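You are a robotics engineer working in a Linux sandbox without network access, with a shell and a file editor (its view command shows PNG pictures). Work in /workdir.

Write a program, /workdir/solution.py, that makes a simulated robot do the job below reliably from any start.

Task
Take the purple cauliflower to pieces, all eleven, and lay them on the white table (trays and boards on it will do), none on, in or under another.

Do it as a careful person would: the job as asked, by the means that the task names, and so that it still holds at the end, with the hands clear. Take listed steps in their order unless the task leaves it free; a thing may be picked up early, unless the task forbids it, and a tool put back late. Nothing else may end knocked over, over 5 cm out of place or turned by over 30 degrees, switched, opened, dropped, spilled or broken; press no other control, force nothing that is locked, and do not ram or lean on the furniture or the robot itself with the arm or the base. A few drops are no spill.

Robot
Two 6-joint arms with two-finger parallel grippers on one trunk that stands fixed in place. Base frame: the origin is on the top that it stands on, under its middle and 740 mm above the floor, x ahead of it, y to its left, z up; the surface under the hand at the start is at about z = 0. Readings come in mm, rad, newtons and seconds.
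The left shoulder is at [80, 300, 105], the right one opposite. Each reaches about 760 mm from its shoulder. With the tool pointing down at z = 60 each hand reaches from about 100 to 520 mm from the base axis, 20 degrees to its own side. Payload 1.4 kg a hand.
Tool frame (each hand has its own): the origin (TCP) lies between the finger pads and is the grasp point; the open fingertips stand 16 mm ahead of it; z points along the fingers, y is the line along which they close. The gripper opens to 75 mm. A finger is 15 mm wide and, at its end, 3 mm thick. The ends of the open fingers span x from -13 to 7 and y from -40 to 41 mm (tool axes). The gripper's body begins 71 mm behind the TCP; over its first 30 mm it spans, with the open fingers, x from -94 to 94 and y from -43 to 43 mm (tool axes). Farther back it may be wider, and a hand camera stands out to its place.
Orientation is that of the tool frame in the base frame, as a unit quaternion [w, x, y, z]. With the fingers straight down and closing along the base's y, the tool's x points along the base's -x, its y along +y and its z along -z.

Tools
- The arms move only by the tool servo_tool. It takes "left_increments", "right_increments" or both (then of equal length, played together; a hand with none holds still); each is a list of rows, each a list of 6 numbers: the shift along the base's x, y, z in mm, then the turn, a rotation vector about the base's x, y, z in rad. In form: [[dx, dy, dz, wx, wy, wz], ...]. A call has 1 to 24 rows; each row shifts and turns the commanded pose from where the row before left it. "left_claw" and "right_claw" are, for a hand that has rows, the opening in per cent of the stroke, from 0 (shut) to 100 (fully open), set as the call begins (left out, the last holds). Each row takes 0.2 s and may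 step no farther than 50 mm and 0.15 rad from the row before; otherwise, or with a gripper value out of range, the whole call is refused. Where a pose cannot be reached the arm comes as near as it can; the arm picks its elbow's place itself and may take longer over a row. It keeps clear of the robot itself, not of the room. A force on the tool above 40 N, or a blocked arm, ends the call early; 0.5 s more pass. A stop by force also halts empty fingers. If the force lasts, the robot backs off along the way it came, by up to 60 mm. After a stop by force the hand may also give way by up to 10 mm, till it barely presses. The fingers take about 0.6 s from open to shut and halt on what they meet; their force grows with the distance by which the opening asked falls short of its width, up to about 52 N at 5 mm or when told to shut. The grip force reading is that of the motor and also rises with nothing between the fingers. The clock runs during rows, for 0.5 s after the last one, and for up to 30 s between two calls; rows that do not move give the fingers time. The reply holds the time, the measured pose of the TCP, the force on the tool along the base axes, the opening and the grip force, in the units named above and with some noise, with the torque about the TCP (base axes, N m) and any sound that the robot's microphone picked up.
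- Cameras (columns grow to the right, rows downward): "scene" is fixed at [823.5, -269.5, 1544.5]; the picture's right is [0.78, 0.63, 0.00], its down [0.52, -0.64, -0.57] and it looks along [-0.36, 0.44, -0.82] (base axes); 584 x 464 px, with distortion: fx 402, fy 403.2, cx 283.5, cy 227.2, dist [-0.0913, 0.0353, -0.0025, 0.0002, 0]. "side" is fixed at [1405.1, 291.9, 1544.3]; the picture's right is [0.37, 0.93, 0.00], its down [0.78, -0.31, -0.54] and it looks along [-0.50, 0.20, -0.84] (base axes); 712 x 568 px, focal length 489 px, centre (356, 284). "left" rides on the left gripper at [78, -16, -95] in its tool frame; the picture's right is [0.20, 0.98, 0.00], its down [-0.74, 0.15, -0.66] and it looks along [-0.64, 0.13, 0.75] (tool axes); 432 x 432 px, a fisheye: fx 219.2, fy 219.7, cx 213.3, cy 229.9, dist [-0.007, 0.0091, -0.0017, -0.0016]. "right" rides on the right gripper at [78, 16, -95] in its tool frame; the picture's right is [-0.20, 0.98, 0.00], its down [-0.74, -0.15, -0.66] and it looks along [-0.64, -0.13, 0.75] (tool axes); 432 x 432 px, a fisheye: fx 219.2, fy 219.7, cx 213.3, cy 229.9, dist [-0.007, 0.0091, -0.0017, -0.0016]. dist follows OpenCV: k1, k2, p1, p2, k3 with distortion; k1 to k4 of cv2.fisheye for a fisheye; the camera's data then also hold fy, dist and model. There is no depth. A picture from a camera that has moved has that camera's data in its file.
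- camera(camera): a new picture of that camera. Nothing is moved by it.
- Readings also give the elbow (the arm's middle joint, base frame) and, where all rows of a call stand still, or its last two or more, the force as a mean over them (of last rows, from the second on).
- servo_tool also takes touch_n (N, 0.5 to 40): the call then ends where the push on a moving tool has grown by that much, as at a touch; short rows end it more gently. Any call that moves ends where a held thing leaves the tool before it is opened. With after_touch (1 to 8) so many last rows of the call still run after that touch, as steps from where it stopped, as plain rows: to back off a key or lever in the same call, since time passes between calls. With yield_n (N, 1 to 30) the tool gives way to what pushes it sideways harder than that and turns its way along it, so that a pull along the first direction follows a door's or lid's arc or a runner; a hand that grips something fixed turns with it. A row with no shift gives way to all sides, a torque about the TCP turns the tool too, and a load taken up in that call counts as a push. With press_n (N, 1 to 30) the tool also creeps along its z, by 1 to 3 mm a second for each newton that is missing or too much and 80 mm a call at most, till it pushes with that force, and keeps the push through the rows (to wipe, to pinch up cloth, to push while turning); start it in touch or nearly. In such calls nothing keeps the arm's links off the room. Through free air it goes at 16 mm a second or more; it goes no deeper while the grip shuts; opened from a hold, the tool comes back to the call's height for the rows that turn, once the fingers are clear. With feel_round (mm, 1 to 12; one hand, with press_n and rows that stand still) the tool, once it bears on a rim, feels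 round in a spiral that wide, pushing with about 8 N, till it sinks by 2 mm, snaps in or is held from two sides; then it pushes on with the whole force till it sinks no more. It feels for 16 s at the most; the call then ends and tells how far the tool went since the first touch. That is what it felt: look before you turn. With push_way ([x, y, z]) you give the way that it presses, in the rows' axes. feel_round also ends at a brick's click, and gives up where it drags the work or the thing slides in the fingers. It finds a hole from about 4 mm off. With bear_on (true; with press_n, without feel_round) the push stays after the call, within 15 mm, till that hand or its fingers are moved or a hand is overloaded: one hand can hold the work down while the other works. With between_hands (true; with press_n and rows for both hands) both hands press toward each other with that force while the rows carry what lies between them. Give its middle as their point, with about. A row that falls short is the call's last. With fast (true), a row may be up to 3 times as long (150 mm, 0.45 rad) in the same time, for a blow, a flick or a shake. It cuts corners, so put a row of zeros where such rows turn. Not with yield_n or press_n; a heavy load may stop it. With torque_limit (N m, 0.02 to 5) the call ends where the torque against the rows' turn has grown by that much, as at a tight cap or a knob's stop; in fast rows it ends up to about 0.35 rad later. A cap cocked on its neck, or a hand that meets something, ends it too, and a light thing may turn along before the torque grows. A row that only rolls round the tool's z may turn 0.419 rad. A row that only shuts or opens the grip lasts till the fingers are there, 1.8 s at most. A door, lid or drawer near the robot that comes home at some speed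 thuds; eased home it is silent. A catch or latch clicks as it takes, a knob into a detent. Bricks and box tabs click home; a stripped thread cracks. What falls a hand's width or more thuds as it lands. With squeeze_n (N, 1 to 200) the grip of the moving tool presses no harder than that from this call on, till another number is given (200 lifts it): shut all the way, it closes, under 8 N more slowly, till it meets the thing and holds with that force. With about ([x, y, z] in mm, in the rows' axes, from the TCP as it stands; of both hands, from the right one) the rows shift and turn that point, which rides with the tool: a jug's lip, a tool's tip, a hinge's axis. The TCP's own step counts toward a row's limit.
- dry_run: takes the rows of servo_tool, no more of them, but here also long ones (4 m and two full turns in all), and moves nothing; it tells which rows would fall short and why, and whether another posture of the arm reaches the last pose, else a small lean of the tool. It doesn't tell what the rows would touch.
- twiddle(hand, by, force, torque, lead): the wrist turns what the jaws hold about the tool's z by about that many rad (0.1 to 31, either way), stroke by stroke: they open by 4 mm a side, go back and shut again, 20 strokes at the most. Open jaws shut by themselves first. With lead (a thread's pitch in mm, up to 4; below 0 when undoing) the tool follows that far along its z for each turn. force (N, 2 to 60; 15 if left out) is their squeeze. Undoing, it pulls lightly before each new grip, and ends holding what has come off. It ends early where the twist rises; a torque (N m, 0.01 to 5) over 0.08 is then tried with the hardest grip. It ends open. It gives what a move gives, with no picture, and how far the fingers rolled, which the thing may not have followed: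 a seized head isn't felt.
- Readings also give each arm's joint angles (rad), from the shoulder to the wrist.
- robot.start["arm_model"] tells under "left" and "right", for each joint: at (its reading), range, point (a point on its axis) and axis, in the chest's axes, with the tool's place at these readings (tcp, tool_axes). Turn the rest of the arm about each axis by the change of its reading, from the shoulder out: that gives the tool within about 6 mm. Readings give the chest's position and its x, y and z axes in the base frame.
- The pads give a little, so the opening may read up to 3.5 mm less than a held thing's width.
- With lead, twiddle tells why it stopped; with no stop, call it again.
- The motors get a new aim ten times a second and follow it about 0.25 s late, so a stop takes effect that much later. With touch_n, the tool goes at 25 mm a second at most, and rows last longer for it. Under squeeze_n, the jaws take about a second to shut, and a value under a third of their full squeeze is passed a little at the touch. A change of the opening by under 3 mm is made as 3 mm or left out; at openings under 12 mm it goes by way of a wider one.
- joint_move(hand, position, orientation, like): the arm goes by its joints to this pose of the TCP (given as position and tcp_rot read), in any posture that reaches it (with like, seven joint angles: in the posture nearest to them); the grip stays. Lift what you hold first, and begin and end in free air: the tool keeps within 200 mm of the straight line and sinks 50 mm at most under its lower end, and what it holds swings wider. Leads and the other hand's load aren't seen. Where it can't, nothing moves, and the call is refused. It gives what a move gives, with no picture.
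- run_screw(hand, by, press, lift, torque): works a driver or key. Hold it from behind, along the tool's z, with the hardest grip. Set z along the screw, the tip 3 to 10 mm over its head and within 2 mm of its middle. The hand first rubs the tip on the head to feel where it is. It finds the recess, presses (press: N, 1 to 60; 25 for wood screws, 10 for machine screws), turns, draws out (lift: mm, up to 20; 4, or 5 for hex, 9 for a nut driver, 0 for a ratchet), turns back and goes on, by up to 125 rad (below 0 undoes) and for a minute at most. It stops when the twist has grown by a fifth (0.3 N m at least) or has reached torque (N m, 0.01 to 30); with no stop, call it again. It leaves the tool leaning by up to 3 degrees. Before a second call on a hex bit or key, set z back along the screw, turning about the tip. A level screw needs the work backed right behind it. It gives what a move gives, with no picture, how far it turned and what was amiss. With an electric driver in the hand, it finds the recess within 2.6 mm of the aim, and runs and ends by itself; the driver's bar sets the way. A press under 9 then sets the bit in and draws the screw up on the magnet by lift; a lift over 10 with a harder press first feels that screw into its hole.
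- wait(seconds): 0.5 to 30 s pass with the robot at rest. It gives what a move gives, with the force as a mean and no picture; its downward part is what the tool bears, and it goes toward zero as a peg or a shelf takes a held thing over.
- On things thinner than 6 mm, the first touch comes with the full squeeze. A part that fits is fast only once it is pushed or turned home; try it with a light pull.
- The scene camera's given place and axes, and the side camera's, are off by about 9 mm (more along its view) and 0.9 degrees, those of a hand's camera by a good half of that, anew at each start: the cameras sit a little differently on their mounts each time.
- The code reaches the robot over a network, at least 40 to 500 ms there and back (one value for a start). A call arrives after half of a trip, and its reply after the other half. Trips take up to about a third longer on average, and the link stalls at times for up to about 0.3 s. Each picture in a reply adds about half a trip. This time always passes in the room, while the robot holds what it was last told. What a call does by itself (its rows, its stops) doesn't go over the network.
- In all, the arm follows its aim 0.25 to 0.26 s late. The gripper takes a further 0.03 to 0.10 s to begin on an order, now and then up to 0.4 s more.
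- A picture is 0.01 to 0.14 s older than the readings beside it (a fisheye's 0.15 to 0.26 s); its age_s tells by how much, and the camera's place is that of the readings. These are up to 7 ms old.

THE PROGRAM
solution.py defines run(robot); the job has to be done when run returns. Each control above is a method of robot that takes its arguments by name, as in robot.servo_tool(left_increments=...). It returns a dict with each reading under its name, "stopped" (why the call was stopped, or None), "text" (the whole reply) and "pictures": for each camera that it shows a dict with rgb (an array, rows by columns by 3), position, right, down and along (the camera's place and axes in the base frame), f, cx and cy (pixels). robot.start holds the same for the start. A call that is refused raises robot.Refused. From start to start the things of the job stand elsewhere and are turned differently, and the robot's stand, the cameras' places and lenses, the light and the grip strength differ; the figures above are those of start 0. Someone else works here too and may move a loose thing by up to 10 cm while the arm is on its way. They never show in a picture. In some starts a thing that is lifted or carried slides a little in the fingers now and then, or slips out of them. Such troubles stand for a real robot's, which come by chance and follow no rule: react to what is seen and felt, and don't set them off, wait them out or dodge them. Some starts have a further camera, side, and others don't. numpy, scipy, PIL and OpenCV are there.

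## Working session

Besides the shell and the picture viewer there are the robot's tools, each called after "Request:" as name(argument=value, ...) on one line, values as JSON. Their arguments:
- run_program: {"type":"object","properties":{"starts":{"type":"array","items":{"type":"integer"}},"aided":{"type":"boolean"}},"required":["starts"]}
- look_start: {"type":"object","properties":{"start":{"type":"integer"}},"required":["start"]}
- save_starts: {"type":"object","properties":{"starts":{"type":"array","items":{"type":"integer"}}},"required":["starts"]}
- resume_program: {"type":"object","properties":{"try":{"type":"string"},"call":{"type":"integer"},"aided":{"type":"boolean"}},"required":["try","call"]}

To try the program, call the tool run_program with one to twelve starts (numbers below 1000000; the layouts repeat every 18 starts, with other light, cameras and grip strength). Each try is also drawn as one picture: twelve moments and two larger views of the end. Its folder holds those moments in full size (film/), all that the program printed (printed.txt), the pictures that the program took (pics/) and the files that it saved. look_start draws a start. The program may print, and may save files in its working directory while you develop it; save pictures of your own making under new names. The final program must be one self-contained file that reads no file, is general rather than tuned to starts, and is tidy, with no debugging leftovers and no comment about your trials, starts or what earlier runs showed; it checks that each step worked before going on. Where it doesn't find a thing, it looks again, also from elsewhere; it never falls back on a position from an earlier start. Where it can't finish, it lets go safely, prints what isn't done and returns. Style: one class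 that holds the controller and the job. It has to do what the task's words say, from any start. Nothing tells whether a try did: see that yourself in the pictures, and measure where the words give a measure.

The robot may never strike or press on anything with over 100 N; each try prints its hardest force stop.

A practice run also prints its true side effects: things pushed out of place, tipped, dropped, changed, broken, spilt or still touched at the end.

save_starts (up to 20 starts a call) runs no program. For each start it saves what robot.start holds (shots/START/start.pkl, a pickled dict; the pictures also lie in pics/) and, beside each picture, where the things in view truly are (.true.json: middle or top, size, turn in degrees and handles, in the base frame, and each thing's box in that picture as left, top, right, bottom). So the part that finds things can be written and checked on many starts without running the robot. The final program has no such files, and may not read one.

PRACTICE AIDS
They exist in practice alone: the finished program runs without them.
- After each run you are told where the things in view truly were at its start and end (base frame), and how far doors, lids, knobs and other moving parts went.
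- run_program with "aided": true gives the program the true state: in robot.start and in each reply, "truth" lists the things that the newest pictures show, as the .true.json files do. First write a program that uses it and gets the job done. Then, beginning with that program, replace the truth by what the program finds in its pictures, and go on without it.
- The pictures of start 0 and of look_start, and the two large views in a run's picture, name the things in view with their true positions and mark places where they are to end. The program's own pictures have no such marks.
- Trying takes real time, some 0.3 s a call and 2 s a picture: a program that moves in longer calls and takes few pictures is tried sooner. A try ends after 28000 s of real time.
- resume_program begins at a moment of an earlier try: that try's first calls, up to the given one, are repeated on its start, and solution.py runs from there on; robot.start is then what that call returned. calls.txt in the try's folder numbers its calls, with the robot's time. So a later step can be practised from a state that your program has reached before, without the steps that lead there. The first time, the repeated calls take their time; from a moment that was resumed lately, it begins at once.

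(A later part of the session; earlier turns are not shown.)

```bash
cd /workdir; cut -c1-200 src/tables.py | head -40; cat src/shape.py src/vision.py
```

```text
# The cauliflower's dome by direction from its heart. Columns run from the tip (0 degrees) to the stem (144 degrees),
# rows from the upright cut face to the one that it lies on.
# Its radius in mm, two digits for every 3 degrees:
RADIUS = """
76717071737374767570687275788082818082807879818281818283828585858282817976737975676561595755535151
76717071747474777672707377798283828283817980838584838486868584838384838280747476716865605755535151
76717171747475777774727479808283838484827981858686868686868584838585848482757577767269656057535351
76717171757575777775737680818283848484827982858686868686858483838585848482767577777571696560585651
76717173757576777775747781818283848483827981848585868686868482818484848381767677777472706861585651
76717174767676787875747781818283848382817979838485868686868582828484848381767677767372706860545251
76717275767676787875747780818283838383828078818486878786868482848585858281787677757372706860535251
76717276767677787876747679808183838384848278798487878786858283858586858381807677757271696761575651
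76717376777677787876757578808183838384858379798286878684838184858585858381807777757471696661605651
76717376777676787877757578808183838385858379787983848382818184848484848280797576767573706562605651
76717376777676787978767577808183838384848279787981828081818386858484848281787575767673696561565551
76717475777676798079777576798184848483828079798083848384848485858585848281787676767573696561595651
76717475777676798079787675778184848381807980828486878786868483838484848280777676747371676461615651
76717475777676787980797674768083838179787983848587888787878683828283838279757574737067666461605651
76727474767676787979787674747780807977788183848687878787878785808081818076737372716865646259575651
76727474767676787979787673747677787877778182848687878686868684797778787876737272706764636258565551
76737474767676787878777572737577798179777982848586868585858482797879808078747376757165656359575651
76737474767676787878777573747779828382797882858686858484838181818182838380777577777369656462595651
76747474767676777879777574787980838483817880858687868484828183848283838381777576767472666463605651
76757475777677787879777575808081828484848179828586858383818284858483828180787575757472686362615651
76757475777677787878767577818180828384848379808284838182828385858483828180787474757471696562615651
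76757476777577787778767578818281818284858480798384838485848384848383828180787475757471686663595651
76757477777475787777757578828381818284848481828585848586858383848382818179777475757471686663605651
76767577777274777777757478828282828283848280838685858585868583848383828078767576767370686664615651
76767577777274777776757478818283848382817979828586868686868583838383828077767576757371686564615651
76767577777374767776747478818283858482807879828486878787868583818383828177757576767472696563605651
76767577767473747675737378808284858582807879828486878787868582818283838278747475767573706663585651
76767576757372727574737377798384858483807979848586868787868683808283838179757475767472686463605551
76767676747272707473727378798183848383807979848585858586878784808082828079777373727268635960585451
76767676747271697372727378798081828283827978838584848486878581798081817978747272687163595756565351
76767676747270697272727278797978808182827978828183828284868580797980817976747171676761595757565351
"""
# Its shade from dark (0) to light (9), a digit for every 1.5 degrees; a dot where it is not purple:
SHADE = """
............................5....................................6..............................
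...............6...........557......77..................667..7424678656544476...................


# ---------------------------------------------------------------- the cauliflower's shape
# Its frame: x from the stem to the tip along the edge where the two cut faces meet, z up the upright cut face, and the
# florets on the side of -y. Each floret is a cone from the heart, cut off at its root.

HEART = np.array([10.0, 0, 0])
ROOT = 35.5
CORNERS = dict(
    tip=(0, 45), AB=(31, 90), BD=(61.3, 90), DG=(95.2, 90), GI=(112.2, 90), Is=(142, 90),
    AC=(30.7, 0), CF=(63.4, 0), FH=(95.2, 0), HJ=(114.5, 0), Js=(142, 0), IJ=(141, 46.6),
    ABC=(37.5, 45), BCE=(55.5, 44.1), BDE=(65.2, 60.6), CEF=(64.9, 28.8), DEG=(85.9, 59.1), EFH=(84.5, 32.5),
    EGH=(95.1, 46.5), GHIJ=(111.6, 45.8))
OUTLINES = dict(
    A='tip AB ABC AC', B='AB BD BDE BCE ABC', C='AC CF CEF BCE ABC', D='BD DG DEG BDE', E='BCE BDE DEG EGH EFH CEF',
    F='CF FH EFH CEF', G='DG GI GHIJ EGH DEG', H='FH HJ GHIJ EGH EFH', I='GI Is IJ GHIJ', J='HJ Js IJ GHIJ')
FLORETS = ''.join(OUTLINES)
CORE = 'K'
# What each part shows on the upright cut face, as corners x, z.
FACE = dict(
    K=[-47, 0, -45, 22, -33, 25, -22.5, 20, -15, 16, -9, 14, -14, 20, -19, 23, -14, 29, -4, 34, 6, 36, 20, 36.5, 28, 34,
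       41, 21, 45, 0],
    I=[-33, 25, -33, 45, -30, 63, -27, 67, -19, 67, -16, 60, -15, 52, -10, 44, -6, 38, -4, 34, -14, 29, -19, 23, -22.5, 20],
    G=[-4, 34, -4, 39, -8, 49, -16, 60, -19, 67, -14, 78, -4, 83, 1.5, 79, 1, 68, 1, 56, 4, 43, 6, 36],
    D=[6, 36, 5, 43, 7, 58, 1, 68, 1.5, 79, 9, 83, 16, 88, 30, 82, 41, 80, 45, 72, 44.5, 62, 34, 55, 28, 38, 28, 34, 20, 36.5],
    B=[28, 34, 28, 38, 41, 51, 44.5, 62, 48, 68, 55, 70, 62, 66, 73, 49, 72, 40, 65, 34.5, 54, 34, 46, 29, 41, 21],
    A=[41, 21, 58, 25, 65, 34.5, 72, 37, 81, 32, 83, 14, 82, 7, 72, 2, 66, 4, 61, 0.5, 45, 0])
BOARD = np.array([120.0, 100.0, 12.0])  # half its length, half its width, and its thickness


def direction(polar, round_x):
    a, b = np.radians(polar), np.radians(round_x)
    return np.stack([np.cos(a), -np.sin(a) * np.cos(b), np.sin(a) * np.sin(b)], -1)


def corner(name):
    return direction(*CORNERS[name])


def convex(points):
    """A convex body by its outermost points in evenly spread directions."""
    i = np.arange(150) + 0.5
    ways = direction(np.degrees(np.arccos(1 - i / 75)), i * 137.508)
    points = points[np.unique((points @ ways.T).argmax(0))]
    return SimpleNamespace(points=points, planes=ConvexHull(points).equations, middle=points.mean(0))


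def build_shape():
    radius = np.array([[int(row[i:i + 2]) for i in range(0, len(row), 2)] for row in RADIUS.split()], float)
    shade = np.array([[-1 if c == '.' else int(c) for c in row] for row in SHADE.split()])
    rows, columns = np.indices((shade.shape[0] + 1, shade.shape[1] + 1))
    radius = ndimage.map_coordinates(radius, [rows / 2, columns / 2], order=3, mode='nearest')
    ways = direction(columns * 1.5, 90 - rows * 1.5)
    nodes = HEART + ways * radius[..., None]
    smooth = ways * ndimage.gaussian_filter(radius, 1.2)[..., None]
    normals = unit(np.cross(np.gradient(smooth, axis=1), np.gradient(smooth, axis=0)))
    normals *= np.sign((normals * ways).sum(-1, keepdims=True))
    index = rows * rows.shape[1] + columns
    quads = np.stack([index[:-1, :-1], index[:-1, 1:], index[1:, 1:], index[1:, :-1]], -1).reshape(-1, 4)
    nodes = nodes.reshape(-1, 3)
    cells, normals = nodes[quads].mean(1), unit(normals.reshape(-1, 3)[quads].mean(1))
    depth, axis, roots = [], {}, {}
    for name, outline in OUTLINES.items():
        ring = np.array([corner(c) for c in outline.split()])
        walls = unit(np.cross(ring, np.roll(ring, 1, 0)))
        depth.append((unit(cells - HEART) @ walls.T * np.sign(walls @ ring.mean(0))).min(1))
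        axis[name] = unit(np.average(unit(cells - HEART), 0, (depth[-1] > 0) * norm(cells[:, 1:], axis=1)))
        roots[name] = HEART + ring * (ROOT / (ring @ axis[name]))[:, None]
    owner = np.array(list(FLORETS))[np.argmax(depth, 0)]
    bodies = {name: convex(np.vstack([cells[(owner == name) & (np.max(depth, 0) > 0)], roots[name]]))
              for name in FLORETS}
    stem = np.vstack([-46 * X + 23 * direction(np.full(5, 90), np.linspace(0, 90, 5)), -46 * X])
    bodies[CORE] = convex(np.vstack([stem, *roots.values()]))
    purple = shade.ravel() >= 0
    return SimpleNamespace(nodes=nodes, quads=quads[purple], cells=cells[purple], normals=normals[purple],
                           shade=0.1 * shade.ravel()[purple], owner=owner[purple], axis=axis, bodies=bodies)


SHAPE = build_shape()


def distance_to(body, points):
    """How far points lie outside a convex body; below 0 inside."""
    return (points @ body.planes[:, :3].T + body.planes[:, 3]).max(-1)


def hidden_by(body, points, eye):
    """Which points have the body between them and the eye."""
    at_point = points @ body.planes[:, :3].T + body.planes[:, 3] + 1.0
    at_eye = body.planes[:, :3] @ eye + body.planes[:, 3] + 1.0
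    share = at_point / (at_point - at_eye + 1e-9)
    enter = np.where(at_point > at_eye, share, 0).max(1)
    leave = np.where(at_point > at_eye, 1, share).min(1)
    return enter < leave


# ---------------------------------------------------------------- pictures

def make_view(picture):
    rgb = np.asarray(picture['rgb']).astype(np.float32)
    soft = cv2.GaussianBlur(rgb, (0, 0), 0.7)
    white = soft[(soft.min(2) > 0.75 * soft.max(2)) & (soft.min(2) > 0.6 * np.percentile(soft, 85))]
    if len(white) > 1000:
        soft *= np.median(white.mean(1, keepdims=True) / white, 0)
    red, green, blue = soft[..., 0], soft[..., 1], soft[..., 2]
    purple = (np.minimum(red, blue) - green) / (np.maximum(red, blue) + 15)
    yellow = ((red + green) / 2 - blue) / (red + 15) * (green > 0.62 * red)
    mask = cv2.morphologyEx((purple > 0.11).astype(np.uint8), cv2.MORPH_OPEN, np.ones((2, 2)))
    return SimpleNamespace(
        grey=rgb.mean(2), soft=soft, purple=purple, yellow=yellow,
        mask=cv2.morphologyEx(mask, cv2.MORPH_CLOSE, np.ones((7, 7))),
        dark=((soft.max(2) < 0.42 * np.percentile(soft, 85)) & (purple < 0.11)).astype(np.float32),
        focal=np.array([picture['f'], picture.get('fy', picture['f'])]), centre=np.array([picture['cx'], picture['cy']]),
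        fisheye=picture.get('model') == 'fisheye', dist=np.array(picture.get('dist', np.zeros(5)), float),
        pose=pose(picture['position'], square(np.column_stack([picture['right'], picture['down'], picture['along']]))))


def project(view, points):
    """Pixels of points that are given in the camera's frame."""
    k = view.dist
    if view.fisheye:
        off = np.hypot(points[..., 0], points[..., 1]) + 1e-9
        angle = np.arctan2(off, points[..., 2])
        a = np.minimum(angle ** 2, 2.0)
        flat = points[..., :2] * (angle * (1 + a * (k[0] + a * (k[1] + a * (k[2] + a * k[3])))) / off)[..., None]
    else:
        x, y = points[..., 0] / points[..., 2], points[..., 1] / points[..., 2]
        r = np.minimum(x * x + y * y, 2.0)
        gain = 1 + r * (k[0] + r * (k[1] + r * k[4]))
        flat = np.stack([x * gain + 2 * k[2] * x * y + k[3] * (r + 2 * x * x),
                         y * gain + 2 * k[3] * x * y + k[2] * (r + 2 * y * y)], -1)
    return flat * view.focal + view.centre


def rays(view, pixels):
    """Directions, in the camera's frame, in which pixels are seen."""
    want = flat = (np.asarray(pixels, float) - view.centre) / view.focal
    for _ in range(8):
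        size = norm(flat, axis=-1, keepdims=True) + 1e-9
        way = np.concatenate([flat * np.sin(size) / size, np.cos(size)] if view.fisheye else [flat, size * 0 + 1], -1)
        flat = flat + want - (project(view, way) - view.centre) / view.focal
    return unit(way)


def sample(image, pixels):
    pixels = np.asarray(pixels, float)
    return ndimage.map_coordinates(image, [pixels[..., 1], pixels[..., 0]], order=1, mode='nearest')


def within(view, pixels, margin=3):
    return ((pixels > margin) & (pixels < np.array(view.grey.shape[::-1]) - 1 - margin)).all(-1)


def contrast(image, mask, scale):
    """The detail of a picture at one scale inside a mask, evened out in strength."""
    def blur(values, sigma):
        return cv2.GaussianBlur(values * mask, (0, 0), sigma) / (cv2.GaussianBlur(mask, (0, 0), sigma) + 1e-4)
    detail = blur(image, 0.3 * scale) - blur(image, 1.2 * scale)
    return detail / (np.sqrt(blur(detail ** 2, 2 * scale)) + 0.03)


def render(view, T, parts):
    """Draws the purple of the parts of a head at T in the camera's frame: its mask, its shade and the cells seen."""
    eye = inv(T)[:3, 3]
    facing = (unit(eye - SHAPE.cells) * SHAPE.normals).sum(1)
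    seen = np.flatnonzero(np.isin(SHAPE.owner, list(parts)) & (facing > -0.1))
    for name in parts:
        hidden = hidden_by(SHAPE.bodies[name], SHAPE.cells[seen] + 2 * SHAPE.normals[seen], eye)
        seen = seen[~hidden | (SHAPE.owner[seen] == name)]
    seen = seen[np.argsort(-norm(SHAPE.cells[seen] - eye, axis=1))]
    corners = np.round(16 * project(view, apply(T, SHAPE.nodes))).astype(np.int32)[SHAPE.quads[seen]]
    shade = np.zeros_like(view.grey)
    for quad, value in zip(corners, 1 + SHAPE.shade[seen]):
        cv2.fillConvexPoly(shade, quad, value, cv2.LINE_4, 4)
    return (shade > 0).astype(np.float32), shade, seen, facing[seen]


def edge_matches(view, image, pixels, out, reach, least):
    """The pixels where an image falls off most steeply along the outward directions, and whether it does so enough."""
    steps = np.arange(-reach - 2, reach + 2.1, 0.5)
    line = pixels[:, None] + out[:, None] * steps[:, None]
    values = sample(cv2.GaussianBlur(image.astype(np.float32), (0, 0), 1.0), line)
    drop = values[:, :-8] - values[:, 8:]
    best = (drop * (1 - 0.25 * np.abs(steps[4:-4]) / reach)).argmax(1)
    near = np.clip(drop - 0.6 * drop[np.arange(len(drop)), best, None], 0, None) * (np.abs(np.arange(drop.shape[1]) - best[:, None]) < 5)
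    found = pixels + out * (near @ steps[4:-4] / (near.sum(1) + 1e-9))[:, None]
    return found, (near.max(1, initial=0) > 0.4 * least) & (sample(view.dark, found + 3 * out) < 0.5) & within(view, found)


def outline_matches(view, T, mask, seen, reach):
    """Points on the drawn purple's outline, its outward direction there, and where the real outline lies, if it does."""
    points = SHAPE.nodes[np.unique(SHAPE.quads[seen])]
    pixels = project(view, apply(T, points))
    soft = cv2.GaussianBlur(cv2.morphologyEx(mask, cv2.MORPH_CLOSE, np.ones((7, 7))), (0, 0), 2.0)
    level = sample(soft, pixels)
    rim = np.flatnonzero((level < 0.68) & within(view, pixels) & (sample(ndimage.maximum_filter(view.dark, 5), pixels) < 0.5))
    rim = rim[np.argsort(level[rim])]
    rim = rim[np.unique(pixels[rim] // 5, axis=0, return_index=True)[1]]
    out = -unit(np.stack([sample(slope, pixels[rim]) for slope in np.gradient(soft)[::-1]], -1))
    return points[rim], out, *edge_matches(view, view.mask, pixels[rim], out, reach, 0.55)


def board_matches(view, B, reach):
    """Likewise for the outline of the board, whose top is at B in the camera's frame."""
    eye, points, outward = inv(B)[:3, 3], [], []
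    for way in (X, Y, -X, -Y):
        edge = way * BOARD - Z * BOARD * (eye @ way > np.abs(way) @ BOARD)
        points.append(edge + np.linspace(-0.9, 0.9, 25)[:, None] * np.cross(Z, way) * BOARD)
        outward.append(np.tile(way, (25, 1)))
    points, outward = np.vstack(points), np.vstack(outward)
    pixels = project(view, apply(B, points))
    out = unit(project(view, apply(B, points + np.cross(Z, outward))) - pixels)[:, ::-1] * [-1, 1]
    found, good = edge_matches(view, view.yellow.clip(0, None), pixels, out, reach, 0.17)
    return points, out, found, good & (sample(view.mask, found + 3 * out) < 0.5) & within(view, pixels)


def patch_matches(real, drawn, pixels, reach):
    """Where the patches of the drawn picture round some pixels lie in the real one, and how alike they are."""
    half = 8 + reach // 3
    pad = half + reach
    real, drawn = np.pad(real, pad), np.pad(drawn, pad)
    found, alike = pixels.copy(), np.zeros(len(pixels))
    for i, (x, y) in enumerate(np.round(pixels).astype(int) + pad):
        score = cv2.matchTemplate(real[y - pad:y + pad + 1, x - pad:x + pad + 1],
                                  drawn[y - half:y + half + 1, x - half:x + half + 1], cv2.TM_CCORR_NORMED)
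        _, best, _, (u, v) = cv2.minMaxLoc(score)
        if 0 < u < 2 * reach and 0 < v < 2 * reach:
            low, high = score[[v, v - 1], [u - 1, u]], score[[v, v + 1], [u + 1, u]]
            found[i] += np.array([u, v]) - reach + 0.5 * (high - low) / (2 * best - low - high + 1e-9)
            alike[i] = best
    return found, alike


def track(view, T, B, parts, slack=(10.0, 0.08), reaches=(27, 12, 5, 3)):
    """Fits the poses of the head (T) and of the board that it lies on (B, or None) in the camera's frame to a picture.

    Returns both, and the share of the head's outline that fits."""
    start, light, real_mask = T, np.log(view.grey + 10), view.mask.astype(np.float32)
    middle = np.mean([SHAPE.bodies[name].middle for name in parts], 0)
    trust = np.r_[np.repeat(1 / np.array(slack), 3), 0.02, 0.02, 2]
    for reach in reaches:
        mask, shade, seen, facing = render(view, T, parts)
        edge, out, found, good = outline_matches(view, T, mask, seen, reach)
        if good.sum() < 8:
            return start, B, 0.0
        cells = SHAPE.cells[seen[facing > 0.3]]
        pixels = project(view, apply(T, cells))
        pick = np.flatnonzero(within(view, pixels) & (sample(ndimage.minimum_filter(mask, 7), pixels) > 0.5))
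        pick = pick[np.unique(pixels[pick] // (9 + reach // 3), axis=0, return_index=True)[1]]
        scale = 2.8 + 0.08 * reach
        real, drawn = contrast(light, real_mask, scale) * real_mask, contrast(shade, mask, scale) * mask
        spots, alike = patch_matches(real, drawn, pixels[pick], reach)
        matches = [(edge, out, found, 0.6 * good)]
        matches += [(cells[pick], np.tile(way, (len(pick), 1)), spots, np.clip(3 * (alike - 0.45), 0, 1)) for way in np.eye(2)]
        rim = board_matches(view, T if B is None else B, reach + 2)
        matches.append((*rim[:3], rim[3] * (B is not None)))
        points, ways, targets, weight = (np.concatenate(column) for column in zip(*matches))
        on_board = np.arange(len(points)) >= len(points) - len(rim[0])
        for width in np.geomspace(reach, 0.7 + reach / 20, 12):
            plane = T if B is None else B
            there, pivot = np.where(on_board[:, None], apply(plane, points), apply(T, points)), apply(T, middle)
            now = project(view, there)
            slopes = 10 * np.stack([((project(view, there + 0.1 * way) - now) * ways).sum(1) for way in (X, Y, Z)], 1)
            miss = ((targets - now) * ways).sum(1)
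            off = np.where(on_board | (np.arange(len(points)) < len(edge)), miss, norm(targets - now, axis=1))
            w = weight / (1 + (off / width) ** 2) / max(1, width / 3)
            turning = np.cross(there - pivot, slopes)
            sliding = np.c_[slopes @ plane[:3, :2], turning @ plane[:3, 2]] * on_board[:, None]
            back = np.r_[apply(start, middle) - pivot, rotvec(start[:3, :3] @ T[:3, :3].T), 0, 0, 0]
            rows = np.vstack([np.c_[slopes, turning, sliding] * w[:, None], np.diag(trust)])
            step = np.linalg.lstsq(rows, np.r_[miss * w, back * trust], rcond=None)[0]
            motion = pose(step[:3]) @ about(pivot, step[3:6])
            T = motion @ T
            if B is not None:
                B = motion @ pose(B[:3, :2] @ step[6:8]) @ about(pivot, step[8] * B[:3, 2]) @ B
    pixel = norm(apply(T, middle)) / view.focal[0]
    return T, B, float(np.mean(good / (1 + (miss[:len(edge)] / max(1.5, 1.2 / pixel)) ** 2)))
```

```bash
cd /workdir; cat src/find.py src/face.py src/arm.py
```

```text
def blobs(view, least):
    """The purple patches of a picture, the largest first, each as its pixels."""
    count, labels, stats, _ = cv2.connectedComponentsWithStats(view.mask)
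    order = [i for i in np.argsort(-stats[:, cv2.CC_STAT_AREA]) if i and stats[i, cv2.CC_STAT_AREA] >= least]
    return [np.argwhere(labels == i)[:, ::-1].astype(float) for i in order]


def at_height(view, camera, pixels, height):
    """Where the rays through pixels meet a level plane."""
    ways = rays(view, pixels) @ camera[:3, :3].T
    return camera[:3, 3] + ways * ((height - camera[2, 3]) / np.minimum(ways[..., 2:], -0.02))


def find_board(view, camera, near):
    """The pose of the top of the yellow board round a point, roughly; None if there is none."""
    grid = np.stack(np.meshgrid(np.arange(-240, 241, 3.0), np.arange(-240, 241, 3.0), [0]), -1)[:, :, 0] + [*near[:2], BOARD[2]]
    pixels = project(view, apply(inv(camera), grid))
    known = within(view, pixels) & (sample(view.dark + view.mask, pixels) < 0.5)
    vote = (np.clip((sample(view.yellow, pixels) - 0.22) * 10, -1, 1) * known).astype(np.float32)
    tried = []
    for turn in np.radians(np.arange(0, 180, 4)):
        inside = (np.abs((grid - grid[80, 80])[25:-25, 25:-25] @ rot(turn * Z)) < BOARD).all(-1)
        _, score, _, (u, v) = cv2.minMaxLoc(cv2.filter2D(vote, -1, inside.astype(np.float32) / inside.sum()))
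        tried.append((score, pose(grid[v, u], rot(turn * Z))))
    score, B = max(tried, key=lambda item: item[0])
    return B if score > 0.25 else None


def recognise(view, camera, blob, parts, rests, board):
    """Finds the head that makes a purple patch by trying it in each resting pose at every turn round the vertical."""
    real = np.zeros_like(view.grey)
    real[blob[:, 1].astype(int), blob[:, 0].astype(int)] = 1
    tried = []
    for rest in rests:
        for turn in np.radians(np.arange(0, 360, 15)):
            T = pose(axes=rot(turn * Z)) @ rest
            dome = apply(T, SHAPE.cells[np.isin(SHAPE.owner, list(parts))]).mean(0)
            T = pose(at_height(view, camera, blob.mean(0), dome[2]) - dome) @ T
            for again in (True, False):
                mask = render(view, inv(camera) @ T, parts)[0]
                if again and mask.any():
                    real_at, drawn_at = at_height(view, camera, [blob.mean(0), np.argwhere(mask).mean(0)[::-1]], dome[2])
                    T = pose(real_at - drawn_at) @ T
            tried.append(((mask * real).sum() / np.maximum(mask, real).sum(), T))
    best, B = (None, None, 0.0), None if board is None else inv(camera) @ board
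    for _, T in sorted(tried, key=lambda item: -item[0])[:8]:
        best = max(best, track(view, inv(camera) @ T, B, parts, (10, 0.1), (20, 10, 5, 3)), key=lambda fit: fit[2])
        if best[2] > 0.7:
            break
    return best


def fingertip(view, apex, root):
    """The pixel of a dark fingertip's apex before a light ground, near where apex and root of the finger are expected."""
    along = unit(apex - root)
    across = np.array([-along[1], along[0]])
    ahead, aside = np.arange(-45, 30, 0.25), np.arange(-32, 32.1, 0.25)
    strip = sample(cv2.GaussianBlur(view.grey, (0, 0), 0.5), apex + ahead[:, None, None] * along + aside[:, None] * across)
    light, dark, base = np.percentile(strip[-120:], 60), np.percentile(strip[:80], 8), slice(0, 40)
    for _ in range(2):
        labels, count = ndimage.label(strip < (light + dark) / 2)
        sizes = np.bincount(labels[base].ravel(), minlength=count + 2)
        finger = labels == 1 + sizes[1:].argmax()
        top = np.flatnonzero(finger.any(1)).max(initial=0)
        if not 60 < top < len(ahead) - 24:
            return None
        column = np.nonzero(finger[top - 6:top + 1])[1].mean()
        light = np.median(strip[top + 8:top + 24, max(0, int(column) - 20):int(column) + 20])
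        dark, base = np.percentile(strip[top - 60:top][finger[top - 60:top]], 25), slice(top - 60, top - 20)
    return apex + ahead[top] * along + (aside[0] + 0.25 * column) * across


def true_mount(view, mount, gap):
    """Corrects a hand camera's pose in the tool's frame by where the two fingertips show; None if they do not fit."""
    tips = np.array([[7, side * (gap / 2 + 1.3), 16] for side in (-1, 1)])
    expected = [project(view, apply(inv(mount), points)) for points in (tips, tips * [1, 1.12, 1] - 30 * Z)]
    seen = [fingertip(view, apex, root) for apex, root in zip(*expected)]
    if seen[0] is None or seen[1] is None:
        return None

    def moved(x):
        return pose(mount[:3, 3] + x[:3], rot(np.radians(x[3:])) @ mount[:3, :3])

    def misses(x):
        return np.r_[(project(view, apply(inv(moved(x)), tips)) - seen).ravel() / 0.4, x[:3] / 6, x[3:] / 0.4]

    fit = least_squares(misses, np.zeros(6))
    return moved(fit.x) if np.abs(fit.fun).max() < 3 else None


@functools.lru_cache(None)
def face_edges(parts):
    """Points round what is left of the upright cut face, and the outward direction at each."""
    drawn = np.zeros((440, 640), np.uint8)
    for name in set(parts) & set(FACE):
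        cv2.fillPoly(drawn, [np.round(4 * (np.reshape(FACE[name], (-1, 2)) + [60, 10])).astype(np.int32)], 1)
    drawn = cv2.morphologyEx(drawn, cv2.MORPH_CLOSE, np.ones((5, 5)))
    rim = np.vstack([ring[::8, 0] for ring in cv2.findContours(drawn, cv2.RETR_LIST, cv2.CHAIN_APPROX_NONE)[0]])
    down, right = np.gradient(cv2.GaussianBlur(drawn.astype(np.float32), (0, 0), 4))
    out = -unit(np.c_[sample(right, rim), np.zeros(len(rim)), sample(down, rim)])
    return np.c_[rim[:, 0] / 4 - 60, np.zeros(len(rim)), rim[:, 1] / 4 - 10], out


def track_face(view, T, parts, slack=(10.0, 0.08)):
    """Fits the head's pose in the camera's frame to the edges of its cut face. Returns it, and the share that fits."""
    points, outward = face_edges(parts)
    middle, start = points.mean(0), T
    light = cv2.GaussianBlur(np.log(view.soft + 30), (0, 0), 0.8)
    slopes = [np.gradient(light[..., colour])[::-1] for colour in range(3)]
    cream = cv2.GaussianBlur(1 - np.maximum(view.dark, view.purple > 0.11).astype(np.float32), (0, 0), 1.0)

    def seen_at(T):
        pixels = project(view, apply(T, points))
        along = unit(project(view, apply(T, points + 0.5 * np.cross(Y, outward))) - pixels)[:, ::-1] * [-1, 1]
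        return pixels, along * np.sign(dot(along, project(view, apply(T, points + 0.5 * outward)) - pixels))[:, None]

    def edginess(pixels, out):
        x, y = np.moveaxis(np.round(pixels).astype(int).clip(0, np.array(light.shape[1::-1]) - 1), -1, 0)
        drop = np.array([-right[y, x] * out[..., 0] - down[y, x] * out[..., 1] for right, down in slopes])
        twist = np.array([right[y, x] * out[..., 1] - down[y, x] * out[..., 0] for right, down in slopes])
        strength = np.maximum(drop - np.abs(twist), -0.5 * drop - np.abs(twist)).max(0).clip(0, None)
        return strength / (strength + 0.02) * sample(cream, pixels - 2.5 * out)

    def moved(T, x):
        return T @ pose(x[:3]) @ about(middle, x[3:])

    sight = unit(apply(T, middle))
    across = frame(sight, Y)[:, :2]
    sides = np.arange(-3 * slack[0], 3 * slack[0] + 0.1, 1.2)
    shifts = np.stack(np.meshgrid(sides, sides), -1).reshape(-1, 2) @ across.T
    tried = []
    for deeper in np.linspace(-2, 2, 7) * slack[0]:
        for spin in np.linspace(-1.2, 1.2, 5) * slack[1]:
            guess = pose(deeper * sight) @ about(apply(T, middle), spin * sight) @ T
            out = seen_at(guess)[1][::2]
            score = edginess(project(view, apply(guess, points[::2]) + shifts[:, None]), out).mean(1)
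            tried.append((score.max(), pose(shifts[score.argmax()]) @ guess))
    fits = []
    for _, T in sorted(tried, key=lambda item: -item[0])[:4]:
        for reach in (6, 4, 3, 2):
            pixels, out = seen_at(T)
            steps = np.arange(-reach, reach + 0.1, 0.5)
            profile = edginess(pixels[:, None] + out[:, None] * steps[:, None], out[:, None])
            share = np.clip(profile - 0.8 * profile.max(1, keepdims=True), 0, None) * (np.abs(steps - steps[profile.argmax(1), None]) < 2)
            found, weight = pixels + out * (share @ steps / (share.sum(1) + 1e-9))[:, None], profile.max(1)

            def misses(x):
                miss = dot(project(view, apply(moved(T, x), points)) - found, out)
                off = inv(start) @ moved(T, x)
                return np.r_[weight * miss / np.sqrt(1 + np.abs(miss)), (apply(off, middle) - middle) / slack[0], rotvec(off) / slack[1]]

            T = moved(T, least_squares(misses, np.zeros(6), x_scale=np.repeat([1, 0.02], 3), max_nfev=8).x)
        fits.append((T, float(edginess(*seen_at(T)).mean())))
    return max(fits, key=lambda fit: fit[1])


# ---------------------------------------------------------------- the arms

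HANDS = ('left', 'right')
JOINTS = [0, 1, 3, 4, 5, 6]
STIFFNESS = np.array([80e3, 80e3, 80e3, 10e3, 10e3, 10e3])  # N mm for each rad that a joint is off its aim
TIP = np.array([2.0, 0, 16])
FLIP = pose(axes=rot(np.pi * Z))
POLE = np.array([10.0, 0])


def elbow_room(points):
    """How far points lie inside the space over the table that is free of walls, and from the robot's pole."""
    return np.min([700 - points[..., 0], 425 - np.abs(points[..., 1]), points[..., 0] + 190,
                   norm(points[..., :2] - POLE, axis=-1) - 55], 0).min(-1)


def make_arm(model, chest):
    axes = unit(np.array(model['axis'])[JOINTS]) @ chest[:3, :3].T
    points = apply(chest, np.array(model['point'])[JOINTS])
    tool = chest @ pose(model['tcp'], square(np.array(model['tool_axes']).T))
    wrist = points[5] + axes[5] * dot(points[4] - points[5], axes[5])
    arm = SimpleNamespace(
        home=np.array(model['at'])[JOINTS], limits=np.array(model['range'])[JOINTS].T, axes=axes, points=points, tool=tool,
        cross=np.array([np.cross(np.eye(3), axis) for axis in axes]), wrist=apply(inv(tool), wrist),
        lengths=norm(np.diff(np.vstack([points[1:4], wrist]), axis=0), axis=1))
    arm.zero = bearings(arm, tool)
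    arm.signs = np.sign(np.diag(bearings(arm, forward(arm, arm.home + 0.1 * np.eye(6))[0]) - arm.zero))
    return arm


def forward(arm, angles):
    """The tool's pose, and a point and the direction of each joint's axis, for one posture or many."""
    change = (angles - arm.home)[..., None, None]
    turns = np.eye(3) + np.sin(change) * arm.cross + (1 - np.cos(change)) * (arm.cross @ arm.cross)
    R, shift, points, axes = np.eye(3), 0, np.empty(angles.shape + (3,)), np.empty(angles.shape + (3,))
    for i in range(6):
        points[..., i, :], axes[..., i, :] = R @ arm.points[i] + shift, R @ arm.axes[i]
        R = R @ turns[..., i, :, :]
        shift = points[..., i, :] - R @ arm.points[i]
    return pose(shift, R) @ arm.tool, points, axes


def bearings(arm, T):
    """The six angles that a pose of the tool asks of an ideal arm; the elbow is overstretched if it is too far."""
    wrist, z = apply(T, arm.wrist) - arm.points[0], T[..., :3, 2]
    ahead = unit(wrist * [1, 1, 0])
    aside = np.cross(Z, ahead)
    hand = unit(z - aside * dot(z, aside)[..., None])
    upper, fore, short = arm.lengths
    shoulder = arm.points[1] - arm.points[0]
    out = dot(wrist - short * hand, ahead) - norm(shoulder[:2])
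    up = wrist[..., 2] - short * hand[..., 2] - shoulder[2]
    bend = np.arccos(np.clip((out ** 2 + up ** 2 - upper ** 2 - fore ** 2) / (2 * upper * fore), -1, 1))
    lift = np.arctan2(up, out) + np.arctan2(fore * np.sin(bend), upper + fore * np.cos(bend))
    pitch = np.arctan2(dot(hand, ahead), -hand[..., 2]) - lift + bend
    hinge = np.cross(aside, hand)
    roll = np.arctan2(dot(T[..., :3, 1], hinge), dot(T[..., :3, 0], hinge))
    return np.stack([np.arctan2(ahead[..., 1], ahead[..., 0]), lift, np.where(bend > 0.45, bend, -9), pitch,
                     np.arcsin(dot(z, aside).clip(-1, 1)), roll], -1)


def posture(arm, T):
    """Rough joint angles for one pose or many, and how far inside their limits they lie."""
    angles = arm.home + arm.signs * (bearings(arm, T) - arm.zero)
    return angles, np.minimum(angles - arm.limits[0] - [0, 0, 0, 0, 0.2, 0], arm.limits[1] - [0, 0, 0, 0, 0.2, 0] - angles).min(-1)


def jacobian(T, points, axes):
    return np.vstack([np.cross(axes, T[:3, 3] - points).T, axes.T])


def inverse(arm, goal, angles, margin=0.03):
    """Joint angles for a pose of the tool, sought from the given ones; None if there are none."""
    scale = np.repeat([1.0, 200.0], 3)
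    for _ in range(40):
        T, points, axes = forward(arm, angles)
        miss = np.r_[goal[:3, 3] - T[:3, 3], rotvec(goal[:3, :3] @ T[:3, :3].T)] * scale
        if norm(miss) < 0.1:
            return angles
        J = jacobian(T, points, axes) * scale[:, None]
        step = np.linalg.solve(J.T @ J + 25 * np.eye(6), J.T @ miss)
        angles = np.clip(angles + step * min(1, 0.4 / np.abs(step).max()), arm.limits[0] + margin, arm.limits[1] - margin)
    return None


def strain(arm, angles, point, force):
    """How far the joints' aims must lie ahead for the hand to exert a force at a point (both in the base frame)."""
    _, points, axes = forward(arm, angles)
    return dot(np.cross(axes, point[..., None, :] - points), force[..., None, :]) / STIFFNESS


def finger_points(gap):
    """Points on the two fingers, in the tool's frame."""
    outline = np.array([(7, 16), (2, 16), (-3, 16), (8, 6), (-2, 6), (-12, 6), (9, -5), (-6, -5), (-21, -4), (11, -18),
                        (-10, -20), (-31, -15), (-40, -25), (11, -32), (-60, -38), (-30, -45), (11, -60), (-95, -54)], float)
    thick = np.interp(-outline[:, 1], [-16, 8, 42, 70], [3, 5, 28, 15])
    points = np.vstack([np.c_[outline[:, 0], side * (1e-3 + share * thick), outline[:, 1]] for side in (-1, 1) for share in (0, 1)])
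    return points + np.sign(points * Y) * np.asarray(gap)[..., None, None] / 2


def palm_points(camera):
    """Points on the rest of a gripper, with its camera."""
    ring = np.radians(np.arange(0, 360, 45))
    points = [[(x, y, z) for x in (-90, -55, -22, 10) for y in (-50, 0, 50) for z in (-82, -65)]]
    points += [np.c_[36 * np.cos(ring) - 44.5, 36 * np.sin(ring), np.full(8, z)] for z in (-100, -135, -170, -205)]
    points.append([camera * share + (1 - share) * np.array([10, 0, -110]) for share in (0, 0.35, 0.7)])
    points.append([camera + [2 + x, y, z - 5] for x in (-14, 14) for y in (-14, 14) for z in (-14, 14)])
    return np.vstack(points)


def hand_points(gap, camera):
    return np.vstack([finger_points(gap), palm_points(camera)])
```

```bash
cd /workdir; cat src/grips.py src/stage.py src/ctl.py
```

```text
# ---------------------------------------------------------------- grips, in the head's frame

GRID_CORNER, GRID_STEP = np.array([-70.0, -110, -24]), 2.0
PAD = np.array([(x, 0, z) for z, edge in ((15, -3), (11, -7), (7, -11), (3, -14), (-2, -19), (-8, -24), (-16, -31))
                for x in np.linspace(7, edge, 4)])


@functools.lru_cache(None)
def distance_grid(name):
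    cells = GRID_CORNER + GRID_STEP * np.moveaxis(np.indices((90, 68, 68)), 0, -1)
    return np.array([distance_to(SHAPE.bodies[name], layer) for layer in cells], np.float32)


def room_in(parts, points):
    """How far points lie from the nearest of some parts, up to 22 mm."""
    grid = functools.reduce(np.minimum, map(distance_grid, parts), np.full((90, 68, 68), 22, np.float32))
    return ndimage.map_coordinates(grid, np.moveaxis((points - GRID_CORNER) / GRID_STEP, -1, 0), order=1, cval=22)


def close_on(name, T):
    """What the pads of tools at T meet when they shut on a part.

    Returns the poses centred on it, its widths, the worse slope under the two pads, and where the pads touch it."""
    planes = SHAPE.bodies[name].planes
    height, slope = apply(T, PAD) @ planes[:, :3].T + planes[:, 3], (T[:, :3, 1] @ planes[:, :3].T)[:, None]
    crossing = -height / np.where(np.abs(slope) < 1e-6, 1e-6, slope)
    far, near = np.where(slope > -1e-6, crossing, 999), np.where(slope > -1e-6, 999, -crossing)
    hit, sides, slopes, touches = far.min(2) + near.min(2) > 0, [], [], []
    for reach in (far, near):
        out = np.where(hit, reach.min(2), -999)
        share = np.exp(out - out.max(1, keepdims=True))
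        share /= share.sum(1, keepdims=True)
        sides.append(out.max(1))
        slopes.append(np.arccos(np.abs(dot(unit((planes[reach.argmin(2), :3] * share[..., None]).sum(1)), T[:, :3, 1])).clip(0, 1)))
        touches.append(share @ PAD)
    return T @ pose(np.outer(sides[0] - sides[1], Y) / 2), sides[0] + sides[1], np.maximum(*slopes), np.stack(touches, 1)


def free_grips(name, parts, random, spread=0.35, count=2500):
    """Grips round a floret for which no finger has to be worked into a seam: poses, openings and faults, best first."""
    axis, body = SHAPE.axis[name], SHAPE.bodies[name]
    R = frame(-axis + random.normal(0, spread, (count, 3)), random.normal(size=(count, 3)))
    centre = HEART + axis * (dot(body.middle - HEART, axis) - 4) + random.normal(0, 4, (count, 3))
    T = pose(centre - R @ [-4, 0, 3], R)
    T, width, slope, touch = (np.concatenate(column) for column in zip(*(close_on(name, some) for some in np.array_split(T, 10))))
    rest = parts.replace(name, '')
    room = np.min([room_in(rest, apply(back(T, way), finger_points(width + extra))).min(1)
                   for way, extra in ((0, 0), (0, 14), (12, 14), (25, 14))], 0)
    depth = TIP[2] - touch[..., 2].max(1)
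    skew = norm(touch[:, 0] - touch[:, 1], axis=1) / width.clip(1, None)
    fault = ((slope / 0.3) ** 2 + (skew / 0.3) ** 2 + (np.maximum(0, 14 - depth) / 4) ** 2 + (np.maximum(0, 5 - room) / 2.5) ** 2
             + (T[:, :3, 1] @ axis / 0.3) ** 2 + 1 + T[:, :3, 2] @ axis)
    good = np.flatnonzero((width > 15) & (width < 60) & (room > 0.5) & (fault < 8))
    good = good[np.argsort(fault[good])]
    return T[good], width[good], fault[good]


# Where a finger can be worked into the seam beside a floret: the floret that must be gone, the point on the seam, the
# tool's z and y, and the width from there to the free side.
SEAMS = dict(D=('', [26, -41.5, 70], [-0.15, 0.2, -0.96], [0.12, -1, 0], 41),
             B=('', [57, -46, 44], [-0.02, 0.45, -0.89], [0.03, -0.89, -0.45], 50),
             G=('D', [-20.5, -19, 68], [0.24, 0.32, -0.92], [-0.96, -0.03, -0.27], 31),
             I=('', [-27, -42, 43], [0.6, 0.37, -0.71], [0, -0.89, -0.45], 47))


def grips_on(name, parts, random):
    """Ways to take a floret: the tool's pose, the opening to come with, the fault, and the side of the finger, if any,
    that has to be worked into a seam."""
    grips = [SimpleNamespace(pose=T, gap=width + 16, fault=fault, seam=0)
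             for T, width, fault in list(zip(*free_grips(name, parts, random)))[:60]]
    if name in SEAMS and not set(SEAMS[name][0]) & set(parts):
        _, point, z, y, width = SEAMS[name]
        axes = frame(z, y)
        for side, R in ((1, axes), (-1, axes @ FLIP[:3, :3])):
            middle = point - axes[:, 1] * (width + 8) / 2
            grips.append(SimpleNamespace(pose=pose(middle - R @ TIP, R), gap=width + 8, fault=3.0, seam=side))
    return grips


# ---------------------------------------------------------------- where the two hands work together

PULL = 38.0  # N, the hardest pull on a floret
LAG = 0.46  # rad; an arm counts as blocked when a joint is much farther than this from its aim
KNUCKLES = np.array([(0, 0, 16), (-90, -50, -70), (-90, 50, -70), (10, -55, -70), (10, 55, -70), (100, 0, -105),
                     (-80, 0, -205), (-10, 0, -205), (-45, -36, -205), (-45, 36, -205)], float)


def hold_grips():
    """The two ways to take the core from the upright cut face, between its underside and the seat of floret D."""
    axes = frame([[-0.26, -1, 0], [0.26, -1, 0]], np.array([Z, -Z]))
    return pose([[19.5, -17, 17.5], [16.5, -17, 17.5]] - axes @ TIP, axes)


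def strain_cost(arm, T, point, force):
    """How awkward it is for an arm to reach tool poses and to pull there; also the middle line of the arm."""
    angles, margin = posture(arm, T)
    bent = angles + strain(arm, angles, point, force)
    (_, joints, _), (sprung, sprung_joints, _) = forward(arm, angles), forward(arm, bent)
    away, away_margin = posture(arm, back(T, 60))
    margin = np.min([margin, away_margin, np.minimum(bent - arm.limits[0], arm.limits[1] - bent).min(1)], 0)
    points = np.concatenate([apply(T, KNUCKLES), apply(sprung, KNUCKLES), apply(sprung, [[0, 0, 70]])], 1)
    links = np.concatenate([joints[:, 2:], sprung_joints[:, 2:], forward(arm, away)[1][:, 2:]], 1)
    room = np.min([points[..., 2].min(1) - 80, links[..., 2].min(1) - 110, elbow_room(points) - 30, elbow_room(links) - 60], 0)
    jump = norm(sprung[:, :3, 3] - T[:, :3, 3], axis=1)
    cost = (np.maximum(0, 0.2 - margin) / 0.06) ** 2 + (np.maximum(0, -room) / 8) ** 2 + jump / 60
    cost += (np.maximum(0, np.abs(bent - angles).max(1) - LAG + 0.03) / 0.04) ** 2
    return cost, angles, np.concatenate([joints[:, 2:], (joints[:, 2:3] + joints[:, 3:4]) / 2], 1)


def stage(arms, grips, faults, axis, random, near=None):
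    """A pose of the head in which one arm can hold it and the other can pull along an axis.

    Each arm has a choice of grips. Returns the pose, the number of each arm's grip, and the cost."""
    count = 4000
    T = pose(random.uniform([250, -120, 130], [500, 120, 280], (count, 3)), Rotation.random(count, random).as_matrix())
    picks = np.stack([random.integers(len(choice), size=count) for choice in grips], 1)
    for spread in np.geomspace(0.5, 0.04, 7):
        force, heart = PULL * T[:, :3, :3] @ axis, apply(T, HEART)
        fits = [strain_cost(arm, T @ choice[pick], heart, sign * force)
                for arm, choice, pick, sign in zip(arms, grips, picks.T, (-1, 1))]
        room = norm(fits[0][2][:, :, None] - fits[1][2][:, None], axis=3).min((1, 2))
        cost = fits[0][0] + fits[1][0] + faults[picks[:, 1]] + (np.maximum(0, 130 - room) / 10) ** 2 + heart[:, 2] / 150
        cost += (heart[:, 1] / 150) ** 2
        if near is not None:
            cost += 0.15 * norm(fits[near[0]][1] - near[1], axis=1)
        best = np.argsort(cost)[:int(300 * spread)]
        result = T[best[0]], picks[best[0]], cost[best[0]]
        parents = np.resize(best, 1500)
        T, picks, size = T[parents], picks[parents], spread * (np.arange(1500) >= len(best))[:, None]
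        T = pose(T[:, :3, 3] + 100 * size * random.normal(size=(1500, 3)), rot(size * random.normal(size=(1500, 3))) @ T[:, :3, :3])
        fresh = random.random(1500) < 0.5 * size[:, 0]
        picks[fresh, 1] = random.integers(len(grips[1]), size=fresh.sum())
    return result


# ---------------------------------------------------------------- the controller and the job

class Trouble(Exception):
    """A step did not work."""


class Cook:
    """Drives both arms and does the job."""

    def __init__(self, robot):
        self.robot = robot
        self.now = dict(robot.start)
        self.random = np.random.default_rng(0)
        chest = pose(self.now['chest position'], np.array(self.now['chest axes']).T)
        self.arm = {hand: make_arm(self.now['arm_model'][hand], chest) for hand in HANDS}
        self.aim = {hand: self.tool(hand) for hand in HANDS}
        self.nominal = {hand: inv(self.tool(hand)) @ make_view(self.now['pictures'][hand]).pose for hand in HANDS}
        self.mount = dict(self.nominal)
        self.mounts = {hand: [] for hand in HANDS}
        self.parts = FLORETS + CORE
        self.head = {}  # the head's pose by each arm's own readings
        self.board = {}  # and that of the board's top
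        self.carrier = None  # the hand that carries the head
        self.load = {hand: np.empty((0, 3)) for hand in HANDS}  # points on what a hand carries, in its frame
        self.pops = 0

    # -- readings

    def tool(self, hand):
        w, x, y, z = self.now[hand + '_tcp_rot']
        return pose(self.now[hand + '_position'], Rotation.from_quat([x, y, z, w]).as_matrix())

    def angles(self, hand):
        return np.array(self.now[hand + '_joint angles'])[JOINTS]

    def gap(self, hand):
        return self.now[hand + '_finger_gap']

    def force(self, hand):
        return np.array(self.now.get(hand + '_mean force', self.now[hand + '_contact_force']))

    def call(self, control, **arguments):
        reply = getattr(self.robot, control)(**arguments)
        before = self.tool(self.carrier or HANDS[0])
        if control == 'servo_tool':
            self.now = {key: value for key, value in self.now.items() if 'mean' not in key}
        self.now.update(reply)
        if self.carrier:
            old = self.head[self.carrier]
            new = self.tool(self.carrier) @ inv(before) @ old
            self.head = {hand: shifted(new, old, T) for hand, T in self.head.items()}
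        self.pops += reply['text'].count('pop')
        return reply

    # -- moving

    def play(self, paths, rest=0, **options):
        """Takes hands through lists of poses, together. False if the move was stopped."""
        length = max(map(len, paths.values()))
        paths = {hand: [self.aim[hand]] + list(path) + [path[-1]] * (length - len(path) + rest)
                 for hand, path in paths.items()}
        rows = {hand: [] for hand in paths}
        for i in range(length + rest):
            count = int(max(max(np.array(apart(*path[i:i + 2])) / [48, 0.145]) for path in paths.values())) + 1
            for hand, path in paths.items():
                A, B = path[i:i + 2]
                rows[hand] += [(np.r_[B[:3, 3] - A[:3, 3], rotvec(B[:3, :3] @ A[:3, :3].T)] / count).tolist()] * count
        for first in range(0, max(map(len, rows.values())), 24):
            chunk = {hand + '_increments': rows[hand][first:first + 24] for hand in paths}
            if self.call('servo_tool', **chunk, **options)['stopped']:
                self.aim.update({hand: self.tool(hand) for hand in paths})
                return False
        self.aim.update({hand: path[-1] for hand, path in paths.items()})
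        return True

    def line(self, hand, goal, step=20, rest=1, **options):
        distance, angle = apart(self.aim[hand], goal)
        count = int(max(distance / step, angle / 0.12)) + 1
        return self.play({hand: [between(self.aim[hand], goal, (i + 1) / count) for i in range(count)]}, rest, **options)

    def offset(self, hand, goal):
        """The aim that would bring the tool from where it is to a goal, the sag staying as it is."""
        return shifted(self.aim[hand], self.tool(hand), goal)

    def settle(self, hand, goal, within_mm=1.0, tries=4, **options):
        for _ in range(tries):
            distance, angle = apart(self.tool(hand), goal)
            if distance < within_mm and angle < 0.02:
                break
            self.line(hand, between(self.aim[hand], self.offset(hand, goal), 0.9), 8, **options)

    def sag(self, hand):
        """How far each joint is from its aim."""
        aim, now = (inverse(self.arm[hand], T, self.angles(hand), 0) for T in (self.aim[hand], self.tool(hand)))
        return np.zeros(6) if aim is None or now is None else aim - now

    def loaded(self, hand, goal, force, point, sag):
        """The aim at which the tool, held back at a goal, pushes with a force at one of its points."""
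        angles = inverse(self.arm[hand], goal, self.angles(hand), -0.3)
        if angles is None:
            raise Trouble('a pose is out of reach')
        T, points, axes = forward(self.arm[hand], angles)
        return forward(self.arm[hand], angles + sag + np.cross(axes, apply(T, point) - points) @ force / STIFFNESS)[0]

    def jaws(self, hand, gap, rows=4, **options):
        return self.play({hand: [self.aim[hand]] * rows}, **{hand + '_claw': float(np.clip(gap / 0.75, 0, 100))}, **options)

    def body(self, hand, angles, gap=75):
        """Points on a hand, and the middle line of its arm."""
        T, joints, _ = forward(self.arm[hand], angles)
        links = np.vstack([np.linspace(a, b, 6) for a, b in zip(joints[1:], joints[2:])])
        return apply(T, np.vstack([hand_points(gap, self.nominal[hand][:3, 3]), self.load[hand]])), links

    def clearance(self, hand, angles, others, gap=75, floor=0):
        """The least room between an arm in a posture and the table, the robot itself and the head."""
        points, links = self.body(hand, angles, gap)
        shoulder = self.arm[hand].points[0]
        room = [points[:, 2].min() - floor, links[6:, 2].min() - 58,
                elbow_room(points), elbow_room(links) - 35,
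                norm(points - np.c_[np.tile(shoulder[:2], (len(points), 1)), points[:, 2].clip(0, 130)], axis=1).min() - 75,
                cdist(points, links[:8]).min() - 50, cdist(points, others[0]).min() - 35, cdist(links, others[1]).min() - 100,
                cdist(points, others[1]).min() - 60, cdist(links, others[0]).min() - 60]
        if self.head and self.carrier != hand:
            local = apply(inv(self.head.get(hand, next(iter(self.head.values())))), points)
            near = local[norm(local - HEART, axis=1) < 130]
            room += [distance_to(SHAPE.bodies[name], near).min(initial=99) - 10 for name in self.parts]
        return min(room)

    def others(self, hand):
        other = HANDS[hand == 'left']
        return self.body(other, self.angles(other), self.gap(other))

    def solve(self, hand, goal):
        """Joint angles for a pose of the tool; None if it is out of reach."""
        arm = self.arm[hand]
        for seed in (self.angles(hand), arm.home, arm.home + 1.6 * np.eye(6)[5], arm.home - 1.6 * np.eye(6)[5]):
            angles = inverse(arm, goal, seed)
            if angles is not None:
                return angles
        return None

    def travel(self, hand, goal, **options):
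        """Takes a hand to a pose through free air, by its joints."""
        arm, others = self.arm[hand], self.others(hand)
        first = inverse(arm, self.aim[hand], self.angles(hand))
        first, last = self.angles(hand) if first is None else first, self.solve(hand, goal)
        if last is None:
            raise Trouble('a pose is out of reach')

        def steps(way, size):
            return np.vstack([np.linspace(a, b, int(np.abs(b - a).max() / size) + 2)[1:] for a, b in zip(way, way[1:])])

        def room(angles):
            return self.clearance(hand, angles, others, floor=55)

        ends = room(first), room(last)
        for attempt in range(200):
            via = (first + last) / 2 + self.random.normal(0, min(0.1 + attempt / 100, 0.6), 6) * (attempt > 0)
            way = steps([first, np.clip(via, arm.limits[0] + 0.03, arm.limits[1] - 0.03), last], 0.075)
            if all(room(angles) > min(15, *[end - 3 + 40 * norm(angles - at) for end, at in zip(ends, (first, last))])
                   for angles in way):
                if not self.play({hand: [forward(arm, angles)[0] for angles in way[:-1]] + [goal]}, 2, **options):
                    raise Trouble('the arm was stopped on its way')
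                return
        raise Trouble('no free way')

    def park(self, hand):
        """Takes a hand up to its own side."""
        base = self.arm[hand].points[0]
        self.travel(hand, pose([base[0] + 330, 1.05 * base[1], 250], frame([0.7, 0, -0.7], Y)))

    def carry(self, hand):
        """Notes which hand now has the head, if any."""
        if self.carrier:
            self.load[self.carrier] = np.empty((0, 3))
        self.carrier, self.board = hand, {}
        if hand:
            points = np.vstack([SHAPE.bodies[name].points for name in self.parts])
            self.load[hand] = apply(inv(self.tool(hand)) @ self.head[hand], convex(points).points)

    # -- seeing

    def picture(self, hand):
        """A new picture from a hand, and the pose of its camera."""
        view = make_view(self.call('camera', camera=hand)['pictures'][hand])
        if self.gap(hand) > 70 and len(self.mounts[hand]) < 3:
            mount = true_mount(view, self.nominal[hand], self.gap(hand))
            if mount is not None:
                self.mounts[hand].append(mount)
                self.mount[hand] = min(self.mounts[hand][::-1], key=lambda a: sum(apart(a, b)[0] for b in self.mounts[hand]))
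        return view, view.pose @ inv(self.nominal[hand]) @ self.mount[hand]

    def eye_pose(self, hand, target, distance):
        """A free pose from which a hand's camera looks down at a point."""
        others, choices = self.others(hand), []
        toward = unit((target - self.arm[hand].points[0]) * [1, 1, 0])
        for swing in np.radians([0, 30, -30, 60, -60]):
            for lean in np.radians([25, 10, 40, 55]):
                ahead = rot(swing * Z) @ toward
                along = np.sin(lean) * ahead - np.cos(lean) * Z
                axes = frame(along, -ahead)
                goal = pose(target - distance * along, axes @ rot(-0.3 * X)) @ inv(self.nominal[hand])
                angles = inverse(self.arm[hand], goal, self.arm[hand].home)
                if angles is not None:
                    choices.append((min(self.clearance(hand, angles, others, floor=55), 25), goal))
                    if choices[-1][0] == 25:
                        return goal
        if not choices or max(room for room, _ in choices) < 5:
            raise Trouble('no place to look from')
        return max(choices, key=lambda choice: choice[0])[1]

    def follow(self, hand, slack=(10.0, 0.08)):
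        """Looks at the head where it is expected and notes where it is. False if it is not seen there."""
        view, camera = self.picture(hand)
        head, board = self.head[hand], self.board.get(hand)
        if unit(apply(inv(head), camera[:3, 3]) - [15, 0, 30])[1] > 0.55:
            (T, score), B = track_face(view, inv(camera) @ head, self.parts, slack), None
            good = score > 0.38
        else:
            if board is not None:
                P = inv(head) @ board
                board = head @ pose(P[:3, 3] * [1, 1, 0], rot(np.arctan2(P[1, 0], P[0, 0]) * Z))
            T, B, score = track(view, inv(camera) @ head, None if board is None else inv(camera) @ board, self.parts, slack)
            if score < 0.6 and board is not None and blobs(view, 150):
                fit = recognise(view, camera, blobs(view, 150)[0], self.parts, [head], board)
                T, B, score = max((T, B, score), fit, key=lambda item: item[2])
            good = score > 0.45
        if good:
            self.head[hand] = camera @ T
            if B is not None:
                self.board[hand] = camera @ B
        self.seen = view, T, score
        return good
```

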